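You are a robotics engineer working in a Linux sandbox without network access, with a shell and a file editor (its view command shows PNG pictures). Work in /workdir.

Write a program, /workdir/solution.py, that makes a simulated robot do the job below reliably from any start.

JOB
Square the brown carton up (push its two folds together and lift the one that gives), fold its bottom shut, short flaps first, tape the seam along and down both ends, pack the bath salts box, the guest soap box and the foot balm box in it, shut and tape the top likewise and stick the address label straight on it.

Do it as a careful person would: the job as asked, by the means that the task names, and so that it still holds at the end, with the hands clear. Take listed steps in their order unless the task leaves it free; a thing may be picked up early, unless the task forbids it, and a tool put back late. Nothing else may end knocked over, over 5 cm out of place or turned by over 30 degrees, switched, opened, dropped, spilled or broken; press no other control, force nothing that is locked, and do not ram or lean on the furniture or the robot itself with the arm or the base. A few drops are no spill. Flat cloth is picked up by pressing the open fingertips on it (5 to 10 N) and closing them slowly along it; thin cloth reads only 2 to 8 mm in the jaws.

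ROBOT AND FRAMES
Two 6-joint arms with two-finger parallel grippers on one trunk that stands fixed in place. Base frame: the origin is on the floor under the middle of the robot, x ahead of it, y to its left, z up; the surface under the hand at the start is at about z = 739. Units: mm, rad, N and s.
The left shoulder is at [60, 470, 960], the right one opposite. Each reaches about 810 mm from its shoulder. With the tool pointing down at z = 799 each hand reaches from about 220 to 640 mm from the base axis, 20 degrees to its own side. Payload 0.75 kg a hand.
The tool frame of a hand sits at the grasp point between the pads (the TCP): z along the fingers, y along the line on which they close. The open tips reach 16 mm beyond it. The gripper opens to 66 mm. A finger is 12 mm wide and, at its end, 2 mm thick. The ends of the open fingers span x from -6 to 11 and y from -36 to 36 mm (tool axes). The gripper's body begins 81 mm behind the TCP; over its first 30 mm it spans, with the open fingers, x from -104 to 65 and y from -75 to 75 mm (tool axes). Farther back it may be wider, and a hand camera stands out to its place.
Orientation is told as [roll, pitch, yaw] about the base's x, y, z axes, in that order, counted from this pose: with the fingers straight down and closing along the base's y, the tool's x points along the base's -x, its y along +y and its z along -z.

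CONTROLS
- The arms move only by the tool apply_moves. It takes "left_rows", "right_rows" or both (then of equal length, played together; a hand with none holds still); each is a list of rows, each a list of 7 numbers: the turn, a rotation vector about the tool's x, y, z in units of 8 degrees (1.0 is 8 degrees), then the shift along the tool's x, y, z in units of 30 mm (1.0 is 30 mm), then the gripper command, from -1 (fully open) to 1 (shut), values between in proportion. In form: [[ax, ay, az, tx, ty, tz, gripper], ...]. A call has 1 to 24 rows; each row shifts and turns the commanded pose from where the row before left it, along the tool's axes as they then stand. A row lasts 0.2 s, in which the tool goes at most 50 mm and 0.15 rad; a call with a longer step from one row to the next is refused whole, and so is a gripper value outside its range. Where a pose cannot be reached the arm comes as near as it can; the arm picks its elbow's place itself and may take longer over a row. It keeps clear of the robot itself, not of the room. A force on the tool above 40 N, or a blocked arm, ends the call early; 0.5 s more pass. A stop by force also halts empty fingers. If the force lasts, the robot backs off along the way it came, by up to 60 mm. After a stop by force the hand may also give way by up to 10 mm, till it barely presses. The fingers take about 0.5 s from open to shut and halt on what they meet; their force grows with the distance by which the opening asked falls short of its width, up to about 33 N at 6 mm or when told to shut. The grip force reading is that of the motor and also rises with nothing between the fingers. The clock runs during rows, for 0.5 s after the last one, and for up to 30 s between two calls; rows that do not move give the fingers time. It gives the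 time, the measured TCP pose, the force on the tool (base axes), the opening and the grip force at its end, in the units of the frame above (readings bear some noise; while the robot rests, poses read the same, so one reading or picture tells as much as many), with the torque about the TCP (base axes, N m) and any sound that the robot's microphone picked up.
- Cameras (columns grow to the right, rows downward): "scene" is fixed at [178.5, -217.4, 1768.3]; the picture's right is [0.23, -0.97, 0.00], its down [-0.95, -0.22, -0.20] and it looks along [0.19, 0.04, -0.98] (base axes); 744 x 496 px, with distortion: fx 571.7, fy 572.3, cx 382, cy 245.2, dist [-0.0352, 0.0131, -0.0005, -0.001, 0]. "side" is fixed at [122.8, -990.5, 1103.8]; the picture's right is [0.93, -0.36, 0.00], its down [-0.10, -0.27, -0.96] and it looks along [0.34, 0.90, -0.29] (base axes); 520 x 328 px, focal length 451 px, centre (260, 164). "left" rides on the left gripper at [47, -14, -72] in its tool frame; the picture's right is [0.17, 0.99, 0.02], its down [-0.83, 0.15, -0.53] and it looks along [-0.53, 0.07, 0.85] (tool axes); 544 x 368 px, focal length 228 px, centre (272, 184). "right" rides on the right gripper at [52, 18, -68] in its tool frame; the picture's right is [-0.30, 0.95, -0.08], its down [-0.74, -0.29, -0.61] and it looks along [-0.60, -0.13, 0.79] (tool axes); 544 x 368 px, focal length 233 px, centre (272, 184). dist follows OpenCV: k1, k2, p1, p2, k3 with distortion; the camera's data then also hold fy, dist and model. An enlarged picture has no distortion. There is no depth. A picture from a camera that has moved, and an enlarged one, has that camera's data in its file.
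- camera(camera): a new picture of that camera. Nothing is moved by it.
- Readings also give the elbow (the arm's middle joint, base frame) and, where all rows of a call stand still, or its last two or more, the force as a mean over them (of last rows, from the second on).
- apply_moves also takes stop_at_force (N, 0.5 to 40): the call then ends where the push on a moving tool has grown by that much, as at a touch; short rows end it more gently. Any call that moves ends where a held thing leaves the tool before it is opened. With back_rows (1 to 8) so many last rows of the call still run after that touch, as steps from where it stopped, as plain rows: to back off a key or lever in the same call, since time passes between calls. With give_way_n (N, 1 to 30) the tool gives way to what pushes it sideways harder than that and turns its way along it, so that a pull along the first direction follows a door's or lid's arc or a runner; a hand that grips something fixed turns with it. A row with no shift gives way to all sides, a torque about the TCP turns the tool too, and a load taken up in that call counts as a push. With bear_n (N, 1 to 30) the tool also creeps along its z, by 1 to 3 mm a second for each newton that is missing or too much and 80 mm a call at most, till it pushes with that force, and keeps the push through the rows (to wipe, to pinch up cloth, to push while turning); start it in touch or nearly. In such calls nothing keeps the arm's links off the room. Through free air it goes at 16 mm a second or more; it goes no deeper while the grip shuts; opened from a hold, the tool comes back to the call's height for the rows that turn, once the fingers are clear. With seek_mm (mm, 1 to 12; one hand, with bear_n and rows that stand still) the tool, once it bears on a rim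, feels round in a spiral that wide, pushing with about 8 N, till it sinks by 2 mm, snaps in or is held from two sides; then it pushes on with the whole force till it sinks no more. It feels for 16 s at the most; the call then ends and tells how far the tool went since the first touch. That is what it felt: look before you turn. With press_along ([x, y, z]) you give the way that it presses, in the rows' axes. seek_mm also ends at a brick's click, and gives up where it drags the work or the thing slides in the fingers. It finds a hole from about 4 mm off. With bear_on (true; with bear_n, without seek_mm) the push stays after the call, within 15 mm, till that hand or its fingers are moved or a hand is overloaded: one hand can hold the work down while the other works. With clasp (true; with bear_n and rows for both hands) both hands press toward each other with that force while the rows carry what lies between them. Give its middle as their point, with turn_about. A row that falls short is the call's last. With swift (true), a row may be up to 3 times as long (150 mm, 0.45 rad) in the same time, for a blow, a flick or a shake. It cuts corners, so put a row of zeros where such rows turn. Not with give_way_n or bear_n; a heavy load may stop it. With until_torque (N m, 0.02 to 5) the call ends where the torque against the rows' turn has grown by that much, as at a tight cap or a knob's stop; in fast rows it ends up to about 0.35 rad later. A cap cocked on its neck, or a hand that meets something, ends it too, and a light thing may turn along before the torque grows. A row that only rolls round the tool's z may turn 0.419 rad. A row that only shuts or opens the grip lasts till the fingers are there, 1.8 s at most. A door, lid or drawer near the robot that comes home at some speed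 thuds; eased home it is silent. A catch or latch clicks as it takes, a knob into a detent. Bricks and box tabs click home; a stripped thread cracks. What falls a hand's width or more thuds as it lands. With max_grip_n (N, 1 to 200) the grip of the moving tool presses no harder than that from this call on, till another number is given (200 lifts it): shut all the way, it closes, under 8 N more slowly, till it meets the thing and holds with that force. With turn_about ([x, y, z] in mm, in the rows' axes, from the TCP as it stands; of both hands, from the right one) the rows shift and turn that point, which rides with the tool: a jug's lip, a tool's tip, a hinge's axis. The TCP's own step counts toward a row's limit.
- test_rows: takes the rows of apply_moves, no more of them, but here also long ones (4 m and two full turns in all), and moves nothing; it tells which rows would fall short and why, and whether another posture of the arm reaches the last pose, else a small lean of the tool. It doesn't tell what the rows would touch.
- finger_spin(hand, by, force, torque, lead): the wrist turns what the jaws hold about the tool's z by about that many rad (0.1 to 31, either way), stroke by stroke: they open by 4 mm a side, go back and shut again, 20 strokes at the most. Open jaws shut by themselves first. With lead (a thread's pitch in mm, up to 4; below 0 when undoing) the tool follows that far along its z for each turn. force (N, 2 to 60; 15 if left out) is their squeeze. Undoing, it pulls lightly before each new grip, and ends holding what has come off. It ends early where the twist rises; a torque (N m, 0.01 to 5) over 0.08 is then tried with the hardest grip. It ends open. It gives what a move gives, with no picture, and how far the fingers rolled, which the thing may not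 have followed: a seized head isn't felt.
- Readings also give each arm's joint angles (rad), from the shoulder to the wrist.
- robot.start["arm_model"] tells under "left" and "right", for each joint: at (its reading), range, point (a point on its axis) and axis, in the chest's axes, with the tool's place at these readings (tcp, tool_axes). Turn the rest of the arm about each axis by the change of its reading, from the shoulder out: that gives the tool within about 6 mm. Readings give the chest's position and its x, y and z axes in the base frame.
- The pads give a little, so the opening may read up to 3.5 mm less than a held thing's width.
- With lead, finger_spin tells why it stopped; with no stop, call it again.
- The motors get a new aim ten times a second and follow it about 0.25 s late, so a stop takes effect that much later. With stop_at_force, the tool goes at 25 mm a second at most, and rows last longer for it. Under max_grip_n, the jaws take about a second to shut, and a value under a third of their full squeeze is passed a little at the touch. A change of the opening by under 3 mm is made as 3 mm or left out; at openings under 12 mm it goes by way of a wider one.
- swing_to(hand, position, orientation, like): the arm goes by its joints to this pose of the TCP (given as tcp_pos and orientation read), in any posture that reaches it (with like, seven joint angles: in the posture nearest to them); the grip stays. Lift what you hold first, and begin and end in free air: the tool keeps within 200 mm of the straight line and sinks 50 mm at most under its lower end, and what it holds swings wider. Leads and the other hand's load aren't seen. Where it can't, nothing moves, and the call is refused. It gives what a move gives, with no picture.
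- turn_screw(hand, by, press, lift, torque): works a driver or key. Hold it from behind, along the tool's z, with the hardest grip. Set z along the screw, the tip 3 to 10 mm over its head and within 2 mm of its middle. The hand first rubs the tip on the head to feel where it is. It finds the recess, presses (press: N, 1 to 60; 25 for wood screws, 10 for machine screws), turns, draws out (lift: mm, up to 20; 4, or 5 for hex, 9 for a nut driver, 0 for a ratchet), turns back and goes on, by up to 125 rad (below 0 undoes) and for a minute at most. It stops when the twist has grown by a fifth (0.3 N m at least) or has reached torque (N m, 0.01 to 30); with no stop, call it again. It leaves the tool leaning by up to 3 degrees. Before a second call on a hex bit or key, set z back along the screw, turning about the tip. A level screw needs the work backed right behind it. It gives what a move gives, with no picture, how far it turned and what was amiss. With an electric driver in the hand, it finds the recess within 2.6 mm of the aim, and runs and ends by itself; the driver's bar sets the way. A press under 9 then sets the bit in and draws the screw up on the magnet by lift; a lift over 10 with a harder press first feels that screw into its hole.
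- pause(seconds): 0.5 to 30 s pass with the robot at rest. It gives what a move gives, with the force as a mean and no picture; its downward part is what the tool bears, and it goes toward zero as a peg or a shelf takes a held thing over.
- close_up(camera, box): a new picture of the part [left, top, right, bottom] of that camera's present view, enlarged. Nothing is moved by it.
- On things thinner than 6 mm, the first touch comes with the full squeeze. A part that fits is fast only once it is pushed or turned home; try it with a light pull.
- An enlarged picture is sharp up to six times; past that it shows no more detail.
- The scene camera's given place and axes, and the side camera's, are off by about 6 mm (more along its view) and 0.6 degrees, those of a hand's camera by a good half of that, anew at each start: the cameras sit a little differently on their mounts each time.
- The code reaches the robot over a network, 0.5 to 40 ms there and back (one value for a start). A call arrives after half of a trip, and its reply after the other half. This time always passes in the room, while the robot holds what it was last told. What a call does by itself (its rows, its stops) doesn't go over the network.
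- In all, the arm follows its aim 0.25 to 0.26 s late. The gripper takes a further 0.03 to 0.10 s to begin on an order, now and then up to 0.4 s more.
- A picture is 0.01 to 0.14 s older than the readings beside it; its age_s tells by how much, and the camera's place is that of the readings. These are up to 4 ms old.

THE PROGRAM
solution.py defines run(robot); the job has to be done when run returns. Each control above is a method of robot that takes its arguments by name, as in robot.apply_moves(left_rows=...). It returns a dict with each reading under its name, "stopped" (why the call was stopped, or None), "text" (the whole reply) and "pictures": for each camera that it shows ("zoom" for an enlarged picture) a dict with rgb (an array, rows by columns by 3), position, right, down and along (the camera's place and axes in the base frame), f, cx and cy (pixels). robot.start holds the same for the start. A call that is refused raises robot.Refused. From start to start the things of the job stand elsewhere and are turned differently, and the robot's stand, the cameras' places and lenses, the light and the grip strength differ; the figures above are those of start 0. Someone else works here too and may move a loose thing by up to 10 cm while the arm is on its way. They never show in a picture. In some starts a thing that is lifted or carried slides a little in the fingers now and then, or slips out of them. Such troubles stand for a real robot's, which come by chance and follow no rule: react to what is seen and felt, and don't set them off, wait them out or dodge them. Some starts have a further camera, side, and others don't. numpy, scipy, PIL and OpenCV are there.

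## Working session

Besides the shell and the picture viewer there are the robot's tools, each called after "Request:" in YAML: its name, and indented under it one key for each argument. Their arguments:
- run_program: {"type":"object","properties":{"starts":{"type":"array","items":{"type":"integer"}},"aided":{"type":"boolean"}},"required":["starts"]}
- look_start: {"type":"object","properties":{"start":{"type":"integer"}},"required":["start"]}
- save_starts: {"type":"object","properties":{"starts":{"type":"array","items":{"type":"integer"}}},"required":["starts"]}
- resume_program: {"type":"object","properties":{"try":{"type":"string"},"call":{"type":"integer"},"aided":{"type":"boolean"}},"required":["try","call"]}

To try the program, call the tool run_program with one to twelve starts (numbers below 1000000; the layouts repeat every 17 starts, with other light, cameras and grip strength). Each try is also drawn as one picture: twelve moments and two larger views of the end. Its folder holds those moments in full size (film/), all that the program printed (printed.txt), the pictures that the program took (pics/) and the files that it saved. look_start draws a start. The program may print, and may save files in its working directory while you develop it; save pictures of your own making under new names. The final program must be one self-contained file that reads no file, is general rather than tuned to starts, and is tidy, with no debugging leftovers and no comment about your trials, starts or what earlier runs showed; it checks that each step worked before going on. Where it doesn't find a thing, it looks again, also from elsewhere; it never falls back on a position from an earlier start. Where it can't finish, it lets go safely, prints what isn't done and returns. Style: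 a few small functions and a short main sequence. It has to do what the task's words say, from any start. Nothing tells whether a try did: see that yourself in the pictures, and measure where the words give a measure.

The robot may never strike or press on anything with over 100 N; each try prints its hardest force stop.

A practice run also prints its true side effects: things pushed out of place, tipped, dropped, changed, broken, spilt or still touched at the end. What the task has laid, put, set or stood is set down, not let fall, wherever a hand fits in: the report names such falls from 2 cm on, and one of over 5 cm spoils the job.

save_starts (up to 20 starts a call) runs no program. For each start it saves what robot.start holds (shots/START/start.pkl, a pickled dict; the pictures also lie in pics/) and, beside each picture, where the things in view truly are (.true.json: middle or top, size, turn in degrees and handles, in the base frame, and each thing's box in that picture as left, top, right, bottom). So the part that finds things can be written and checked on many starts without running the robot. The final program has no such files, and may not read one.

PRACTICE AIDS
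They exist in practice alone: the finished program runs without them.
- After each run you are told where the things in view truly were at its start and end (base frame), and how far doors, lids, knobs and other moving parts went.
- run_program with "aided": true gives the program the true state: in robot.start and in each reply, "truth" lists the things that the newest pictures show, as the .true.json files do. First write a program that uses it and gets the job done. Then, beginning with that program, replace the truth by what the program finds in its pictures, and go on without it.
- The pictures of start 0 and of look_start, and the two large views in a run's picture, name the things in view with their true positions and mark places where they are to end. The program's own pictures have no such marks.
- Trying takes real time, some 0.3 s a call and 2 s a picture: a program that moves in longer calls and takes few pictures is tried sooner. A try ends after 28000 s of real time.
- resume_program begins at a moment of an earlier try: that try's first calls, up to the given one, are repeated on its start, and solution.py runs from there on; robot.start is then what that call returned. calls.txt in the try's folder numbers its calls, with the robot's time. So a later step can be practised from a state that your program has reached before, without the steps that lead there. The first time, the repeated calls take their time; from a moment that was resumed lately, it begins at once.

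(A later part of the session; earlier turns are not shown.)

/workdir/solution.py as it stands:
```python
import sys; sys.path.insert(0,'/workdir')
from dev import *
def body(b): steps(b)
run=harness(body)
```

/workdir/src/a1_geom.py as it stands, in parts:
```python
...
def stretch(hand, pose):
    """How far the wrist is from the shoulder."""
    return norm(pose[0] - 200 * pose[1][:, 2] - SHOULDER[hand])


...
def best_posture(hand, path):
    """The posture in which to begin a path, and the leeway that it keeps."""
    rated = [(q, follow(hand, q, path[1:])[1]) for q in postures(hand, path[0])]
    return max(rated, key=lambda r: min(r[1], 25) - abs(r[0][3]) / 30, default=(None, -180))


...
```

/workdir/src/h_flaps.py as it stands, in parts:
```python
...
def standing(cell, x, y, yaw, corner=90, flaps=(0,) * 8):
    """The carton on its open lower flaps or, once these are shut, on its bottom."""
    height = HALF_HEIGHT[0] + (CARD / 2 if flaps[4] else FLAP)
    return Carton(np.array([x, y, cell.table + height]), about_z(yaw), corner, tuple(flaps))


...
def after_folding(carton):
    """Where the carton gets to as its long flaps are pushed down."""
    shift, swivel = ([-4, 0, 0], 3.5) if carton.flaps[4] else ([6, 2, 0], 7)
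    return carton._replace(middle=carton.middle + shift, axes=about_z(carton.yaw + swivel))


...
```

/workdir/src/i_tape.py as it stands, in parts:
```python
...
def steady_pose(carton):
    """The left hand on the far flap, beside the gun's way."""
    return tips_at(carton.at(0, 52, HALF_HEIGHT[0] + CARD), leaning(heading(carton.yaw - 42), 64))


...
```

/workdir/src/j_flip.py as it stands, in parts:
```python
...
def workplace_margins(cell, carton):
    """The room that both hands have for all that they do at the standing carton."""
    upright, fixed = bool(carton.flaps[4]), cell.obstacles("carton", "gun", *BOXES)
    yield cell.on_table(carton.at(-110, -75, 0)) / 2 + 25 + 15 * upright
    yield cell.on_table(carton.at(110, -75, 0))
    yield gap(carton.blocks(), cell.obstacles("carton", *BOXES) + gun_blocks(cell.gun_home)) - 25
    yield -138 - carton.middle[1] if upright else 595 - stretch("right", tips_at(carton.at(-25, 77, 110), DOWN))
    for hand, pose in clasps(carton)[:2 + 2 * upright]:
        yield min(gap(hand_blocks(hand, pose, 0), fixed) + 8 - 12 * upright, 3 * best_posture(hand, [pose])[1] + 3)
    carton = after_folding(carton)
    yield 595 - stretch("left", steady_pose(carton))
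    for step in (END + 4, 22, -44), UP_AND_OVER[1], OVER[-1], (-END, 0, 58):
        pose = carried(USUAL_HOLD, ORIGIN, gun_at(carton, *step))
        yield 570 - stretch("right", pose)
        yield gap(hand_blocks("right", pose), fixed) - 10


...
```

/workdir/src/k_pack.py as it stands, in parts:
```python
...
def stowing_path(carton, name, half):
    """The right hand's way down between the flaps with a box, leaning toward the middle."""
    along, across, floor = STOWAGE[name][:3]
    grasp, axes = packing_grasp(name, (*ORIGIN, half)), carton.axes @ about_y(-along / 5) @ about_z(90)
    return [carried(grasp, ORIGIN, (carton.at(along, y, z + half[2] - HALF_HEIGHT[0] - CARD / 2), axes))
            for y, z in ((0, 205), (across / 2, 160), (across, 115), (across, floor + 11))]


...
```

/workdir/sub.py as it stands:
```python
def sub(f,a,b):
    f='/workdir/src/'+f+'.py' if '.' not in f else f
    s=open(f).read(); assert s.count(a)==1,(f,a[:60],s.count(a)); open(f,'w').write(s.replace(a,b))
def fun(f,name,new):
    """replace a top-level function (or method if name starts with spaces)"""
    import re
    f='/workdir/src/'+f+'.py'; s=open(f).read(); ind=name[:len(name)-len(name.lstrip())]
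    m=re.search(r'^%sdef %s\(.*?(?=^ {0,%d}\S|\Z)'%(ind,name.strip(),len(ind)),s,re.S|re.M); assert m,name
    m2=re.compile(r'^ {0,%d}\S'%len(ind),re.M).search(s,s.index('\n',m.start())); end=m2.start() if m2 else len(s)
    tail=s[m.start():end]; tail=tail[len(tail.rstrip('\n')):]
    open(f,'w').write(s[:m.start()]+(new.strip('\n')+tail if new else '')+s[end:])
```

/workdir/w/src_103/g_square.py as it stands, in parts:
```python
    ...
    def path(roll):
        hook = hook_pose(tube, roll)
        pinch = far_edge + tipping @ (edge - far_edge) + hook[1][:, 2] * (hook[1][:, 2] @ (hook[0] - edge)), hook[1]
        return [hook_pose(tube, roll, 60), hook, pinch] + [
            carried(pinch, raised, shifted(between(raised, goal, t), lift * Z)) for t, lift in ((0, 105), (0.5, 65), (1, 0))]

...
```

```bash
cd /workdir && cat dry.py && cat w/wp.py && cat > w/st.py <<'E'
import sys; sys.path.insert(0,'/workdir')
from dev import *
class C: table=738
for yaw in (-58,-52,-46):
  print('yaw',yaw)
  for x in (365,385,405,425,445):
    row=[]
    for y in (-215,-195,-175,-155,-135):
        c=standing(C,x,y,yaw,90,(0,)*4+(90,)*4)
        row.append('/'.join('%d'%best_posture('right',stowing_path(c,n,np.array(BOXES[n][1])/2))[1] for n in STOWAGE))
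    print(x,row)
E
python3 w/st.py; python3 w/wp.py
```

```text
"""dry run of solution.py on an ideal robot with blind (stubbed) vision. usage: dry.py  (resume state)  |  import: mock(cell)"""
import sys,os,re,pickle,inspect; sys.path.insert(0,'/workdir'); os.makedirs('/workdir/w/dry',exist_ok=True); os.chdir('/workdir/w/dry')
import dev
from dev import *
class FV:
    pose=(np.array([200,-200,1700.]),np.eye(3)); hiding=[]
    def mask(s,c): return 0
dev.fit=lambda sc,guess,*a,**k:(np.array(guess,float),np.ones(4))
_pin,_sl=dev.pin_ledge,dev.see_lying
dev.slip_under=lambda c,f:c.move(right=[fold_pose(f,0,o) for o in (28,0)])
dev.pin_ledge=lambda c,a:c.move([pin_pose(flat_frame(c,c.flat),a,0,h) for h in (45,4)])
dev.see_lying=lambda c,angles,f:_sl(c,[19] if len(angles)>1 else angles,f)
dev.tape_shows=lambda *a:np.ones(3); dev.tape_shows.dbg=np.ones(1)
dev.patches=lambda *a:[]
dev.flap_angle=lambda v,c,s,e:e
dev.Eyes.look=dev.Eyes.around=lambda *a,**k:FV()
class Mock:
    Refused=ValueError
    def __init__(s,c):
        s.c=c; s.now=dict(c.now); s.aim=dict(c.sent); s.q={h:c.joints(h)-c.offsets[h] for h in HANDS}; s.bad={}; s.t=0; s.hold=2.5
        dev.find_box=lambda v,name,floor:(c.solids[name] or [c.carton])[0]; dev.refind_box=lambda v,n,b,f:b; dev.find_gun=lambda v,t:c.gun; dev.refind_gun=lambda v,g:g; dev.refind_gun.dbg=0,0; dev.find_label=lambda v,h:c.label if h<c.table+80 else (np.r_[label_spot(c.carton)[0][:2],h],c.carton.axes)
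    def flag(s,kind,val):
        st=[f'{f.function}:{f.lineno}' for f in inspect.stack(0) if '/src/' in f.filename and 'b_arms' not in f.filename or f.function=='body'][:2]
        k=(kind,'<'.join(st)); s.bad[k]=min(s.bad.get(k,999),val)
    def apply_moves(s,**kw):
        for i in range(max(len(kw.get(h+'_rows',[])) for h in HANDS)):
            s.t+=.2
            for h in HANDS:
                if h+'_rows' not in kw: continue
                p,R=s.aim[h]; r=np.array(kw[h+'_rows'][i]); assert norm(r[:3])*8<=8.6 and norm(r[3:6])*30<=50
                s.aim[h]=p,R=p+R@r[3:6]*30,R@turn(r[:3],8); q=nearest(h,(p,R),s.q[h])
                if q is None: s.flag(h+' far',598-norm(p-200*R[:,2]-SHOULDER[h]))
                else:
                    s.q[h]=q; room=min(*(q-LIMITS[:,0]),*(LIMITS[:,1]-q))
                    if room<0: s.flag(h+' j%d'%(1+np.argmin(np.minimum(q-LIMITS[:,0],LIMITS[:,1]-q))),room)
                if s.c.push[h].any(): p,R=nudged(h,(p,R),s.q[h],-force_lead(h,s.q[h],s.c.push[h])-friction_lead(h,s.q[h],s.c.rising[h],s.c.push[h][2]))
                q=np.radians(s.q[h]*([-1,1,1,-1,1,-1] if h=='left' else 1)); w=33*(1-r[6])
                fs=[f.function for f in inspect.stack(0)] if w<1 else []
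                if w<1: w=50 if 'pick_box' in fs else 21 if 'pick_gun' in fs else s.now[h+'_grip_width'] if s.now[h+'_grip_width'] in(50,21) else 2.5
                s.now.update({h+'_tcp_pos':list(p),h+'_orientation':list(Rotation.from_matrix(R@DOWN).as_euler('xyz')),h+'_grip_width':w,h+'_joint angles':list(np.insert(q,2,0))})
                if i%2==0 and r[:6].any():
                    B=hand_blocks(h,(p,R),w); o=HANDS[h=='left']
                    g=gap(B,hand_blocks(o,s.aim[o],s.now[o+'_grip_width']))
                    if g<int(os.environ.get('AA',4)): s.flag('arm-arm',g)
                    for k,b in [(k,b) for k,b in s.c.solids.items() if b and len(b[0])==3]:
                        g=gap(B[8:] if k in BOXES or k=='gun' else B,b)
                        if g<(16 if k=='trunk' else -21 if k=='carton' and h=='right' and p[1]<-60 else -9 if k=='feeder' and abs(R[2,1])>.7 else 3): s.flag(h+' '+k,g)
        return {**s.now,'t':s.t,'text':'t: heard: rip, snap','stopped':None}
    def pause(s,seconds): s.t+=seconds; return {**s.now,'t':s.t,'text':'t:','stopped':None}
    def swing_to(s,**k): return s.pause(0)
    def report(s): return '; '.join(f'{k[0]} {v:.0f} {k[1]}' for k,v in s.bad.items())
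def go(b):
    n=b.n; b.robot=Mock(b); b.zoom=b.snap=b.save=lambda *a,**k:None; b.truth={}; err=''
    try: solution.body(b)
    except Failed as e:
        tb=e.__traceback__; fs=[]
        while tb: fs.append(tb); tb=tb.tb_next
        err='FAILED '+str(e)+' '+'<'.join(f'{f.tb_frame.f_code.co_name}:{f.tb_lineno}' for f in fs[:-4:-1]); L=fs[-1].tb_frame.f_locals
        if 'goals' in L:
            for h,p in as_paths(L['left'],L['right']).items():
                q=L['goals'][h][0]
                for i,x in enumerate(p):
                    q=None if q is None else nearest(h,x,q)
                    if q is None or leeway(q)<0: err+=f' {h}[{i}] {None if q is None else q.round()} {stretch(h,x):.0f}'; break
    except Exception: err=traceback.format_exc()[-700:]
    if os.environ.get('ALL'): print(open('log.txt').read())
    return 't=%.0f calls=%d '%(b.robot.t,b.n-n)+b.robot.report()+' '+err
def layout(k):
    b=Dev.__new__(Dev); b.__dict__.update(pickle.load(open('/workdir/w/cells.pkl','rb'))[k].__dict__); b.eyes.arms=b; b.gun_home=b.gun
    b.n=1; b.log=open('log.txt','w'); return f'{k}: '+go(b)
if __name__=='__main__':
    import solution, multiprocessing
    m=re.search(r"harness\(body,\('(\w+)',(\d+)\)",open('/workdir/solution.py').read())
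    if m and len(sys.argv)<2: print(go(Dev(None,(m[1],int(m[2])))))
    else:
        for r in multiprocessing.Pool(2).imap(layout,[int(a) for a in sys.argv[1:]] or range(17)): print(r)
import sys; sys.path[:0]=['/workdir']
from dev import *
C=pickle.load(open('/workdir/w/cells.pkl','rb'))
for k in range(17):
    b=Dev.__new__(Dev); b.__dict__.update(C[k].__dict__); b.gun_home=b.gun; o=[]
    for up in (False,True):
        c=find_workplace(b,up); m=np.array(list(workplace_margins(b,c)))
        o.append(f"{np.r_[c.middle[:2],c.yaw].round().astype(int)} {m.min():.0f}@{list(np.where(m<m.min()+3)[0].tolist())}")
    print(k,*o)
yaw -58
365 ['-1/2/5', '0/5/7', '2/7/8', '4/9/10', '6/11/12']
385 ['0/3/6', '1/5/8', '3/7/9', '5/9/11', '7/12/13']
405 ['2/4/8', '3/6/9', '5/8/11', '7/10/13', '9/13/14']
425 ['4/5/10', '5/7/11', '7/9/12', '8/11/14', '10/14/16']
445 ['6/7/12', '7/9/13', '9/11/14', '10/13/16', '12/15/18']
yaw -52
365 ['-1/0/5', '0/2/6', '1/4/8', '3/6/9', '5/8/11']
385 ['0/1/6', '1/3/8', '3/5/9', '4/7/11', '6/9/12']
405 ['2/2/8', '3/4/9', '5/6/11', '6/8/12', '8/10/14']
425 ['4/4/10', '5/5/11', '7/7/12', '8/9/14', '10/12/16']
445 ['7/5/12', '8/7/13', '9/9/14', '10/11/16', '12/13/17']
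yaw -46
365 ['0/-1/6', '0/0/6', '1/2/8', '3/4/9', '4/6/11']
385 ['2/0/7', '2/1/8', '3/3/9', '5/5/11', '6/7/12']
405 ['4/1/9', '4/3/10', '5/5/11', '7/6/12', '8/9/14']
425 ['6/3/11', '7/4/12', '8/6/13', '9/8/14', '10/10/16']
445 ['8/5/13', '9/6/14', '10/8/15', '11/10/16', '13/12/18']
0 [ 395 -175  -54] 16@[9] [ 405 -165  -52] 14@[4, 6]
1 [ 395 -175  -54] 18@[9] [ 405 -165  -52] 12@[4, 6]
2 [ 395 -175  -54] 18@[9] [ 405 -165  -52] 12@[4, 6]
3 [ 395 -175  -54] 15@[3, 9] [ 405 -165  -52] 14@[4, 6]
4 [ 395 -175  -54] 15@[3, 9] [ 395 -165  -54] 14@[4, 6, 10, 13]
5 [ 405 -175  -56] 12@[0, 3] [ 405 -165  -52] 13@[4, 6]
6 [ 405 -185  -56] 6@[0] [ 405 -165  -52] 16@[4, 6]
7 [ 395 -175  -54] 18@[9] [ 415 -165  -52] 18@[5, 7, 16]
8 [ 415 -185  -56] 5@[0, 6, 9] [ 405 -165  -52] 14@[0, 4, 6]
9 [ 395 -175  -54] 15@[3, 9] [ 405 -165  -52] 14@[4, 6, 10]
10 [ 395 -175  -54] 19@[9] [ 415 -165  -52] 17@[5, 7, 16]
11 [ 395 -175  -54] 19@[9] [ 405 -175  -56] 13@[8, 10, 13]
12 [ 405 -175  -56] 15@[0, 3] [ 415 -165  -52] 17@[5, 7, 16]
13 [ 395 -175  -54] 18@[9] [ 405 -165  -52] 12@[4, 6]
14 [ 395 -175  -54] 18@[9] [ 415 -165  -52] 18@[5, 7, 16]
15 [ 385 -185  -58] 17@[6, 8, 11] [ 375 -195  -58] 13@[4, 6, 8]
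16 [ 395 -175  -54] 15@[3, 9] [ 405 -165  -52] 14@[4, 6]
```

```bash
cd /workdir && python3 - <<'E'
from sub import *
sub('src/j_flip.py','''    carton = after_folding(carton)
    yield 595 - stretch("left", steady_pose(carton))''','''    for name in STOWAGE if upright else ():
        yield 3 * best_posture("right", stowing_path(carton, name, np.array(BOXES[name][1]) / 2))[1]
    carton = after_folding(carton)
    yield 595 - stretch("left", steady_pose(carton))''')
E
export OMP_NUM_THREADS=1; time python3 w/wp.py; time python3 dry.py
```

```text
0 [ 395 -175  -54] 16@[9] [ 405 -165  -52] 14@[4, 6]
1 [ 395 -175  -54] 18@[9] [ 405 -165  -52] 12@[4, 6]
2 [ 395 -175  -54] 18@[9] [ 405 -165  -52] 12@[4, 6]
3 [ 395 -175  -54] 15@[3, 9] [ 405 -165  -52] 14@[4, 6]
4 [ 395 -175  -54] 15@[3, 9] [ 395 -165  -54] 14@[4, 6, 8, 13, 16]
5 [ 405 -175  -56] 12@[0, 3] [ 405 -165  -52] 13@[4, 6]
6 [ 405 -185  -56] 6@[0] [ 405 -165  -52] 16@[4, 6]
7 [ 395 -175  -54] 18@[9] [ 415 -165  -52] 18@[5, 7, 8, 19]
8 [ 415 -185  -56] 5@[0, 6, 9] [ 405 -165  -52] 14@[0, 4, 6]
9 [ 395 -175  -54] 15@[3, 9] [ 405 -165  -52] 14@[4, 6, 13]
10 [ 395 -175  -54] 19@[9] [ 415 -165  -52] 17@[5, 7, 8, 19]
11 [ 395 -175  -54] 19@[9] [ 405 -175  -56] 12@[8, 13, 16]
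12 [ 405 -175  -56] 15@[0, 3] [ 415 -165  -52] 17@[5, 7, 8, 19]
13 [ 395 -175  -54] 18@[9] [ 405 -165  -52] 12@[4, 6]
14 [ 395 -175  -54] 18@[9] [ 415 -165  -52] 18@[5, 7, 8, 19]
15 [ 385 -185  -58] 17@[6, 8, 11] [ 395 -185  -58] 7@[8, 11, 13]
16 [ 395 -175  -54] 15@[3, 9] [ 405 -165  -52] 14@[4, 6]
0: t=861 calls=530 left trunk 13 pick_box:40<move_box:79 
1: t=789 calls=472  
2: t=814 calls=500  
3: t=745 calls=456 left trunk 14 pick_box:37<move_box:79; left trunk 14 pick_box:38<move_box:79; left trunk 13 pick_box:40<move_box:79 
4: t=776 calls=472  
5: t=757 calls=471  
6: t=789 calls=472 right carton 3 pick_box:40<pack_box:54 
7: t=797 calls=473 left trunk 9 pick_box:37<move_box:79; left trunk 9 pick_box:38<move_box:79; left trunk 8 pick_box:40<move_box:79 
8: t=748 calls=460  
9: t=765 calls=466  
10: t=767 calls=476 left j2 -0 pick_box:40<move_box:79 
11: t=816 calls=489  
12: t=746 calls=463  
13: t=771 calls=471 right carton -3 pick_box:36<pack_box:54; right carton -2 pick_box:37<pack_box:54; right carton -1 pick_box:38<pack_box:54; right carton -2 pick_box:40<pack_box:54 
14: t=852 calls=521 right leaflet -3 shove:100<slide_flat:120 
15: t=773 calls=471  
16: t=772 calls=475  
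real	0m8.175s
user	0m8.140s
sys	0m0.032s

real	2m1.042s
user	3m50.624s
sys	0m0.723s
```

```bash
cd /workdir && cp -r src w/src_107 && cp w/whole.py solution.py && cat solution.py
```

```text
import sys; sys.path.insert(0,'/workdir')
from dev import *
def body(b): steps(b)
run=harness(body)
```

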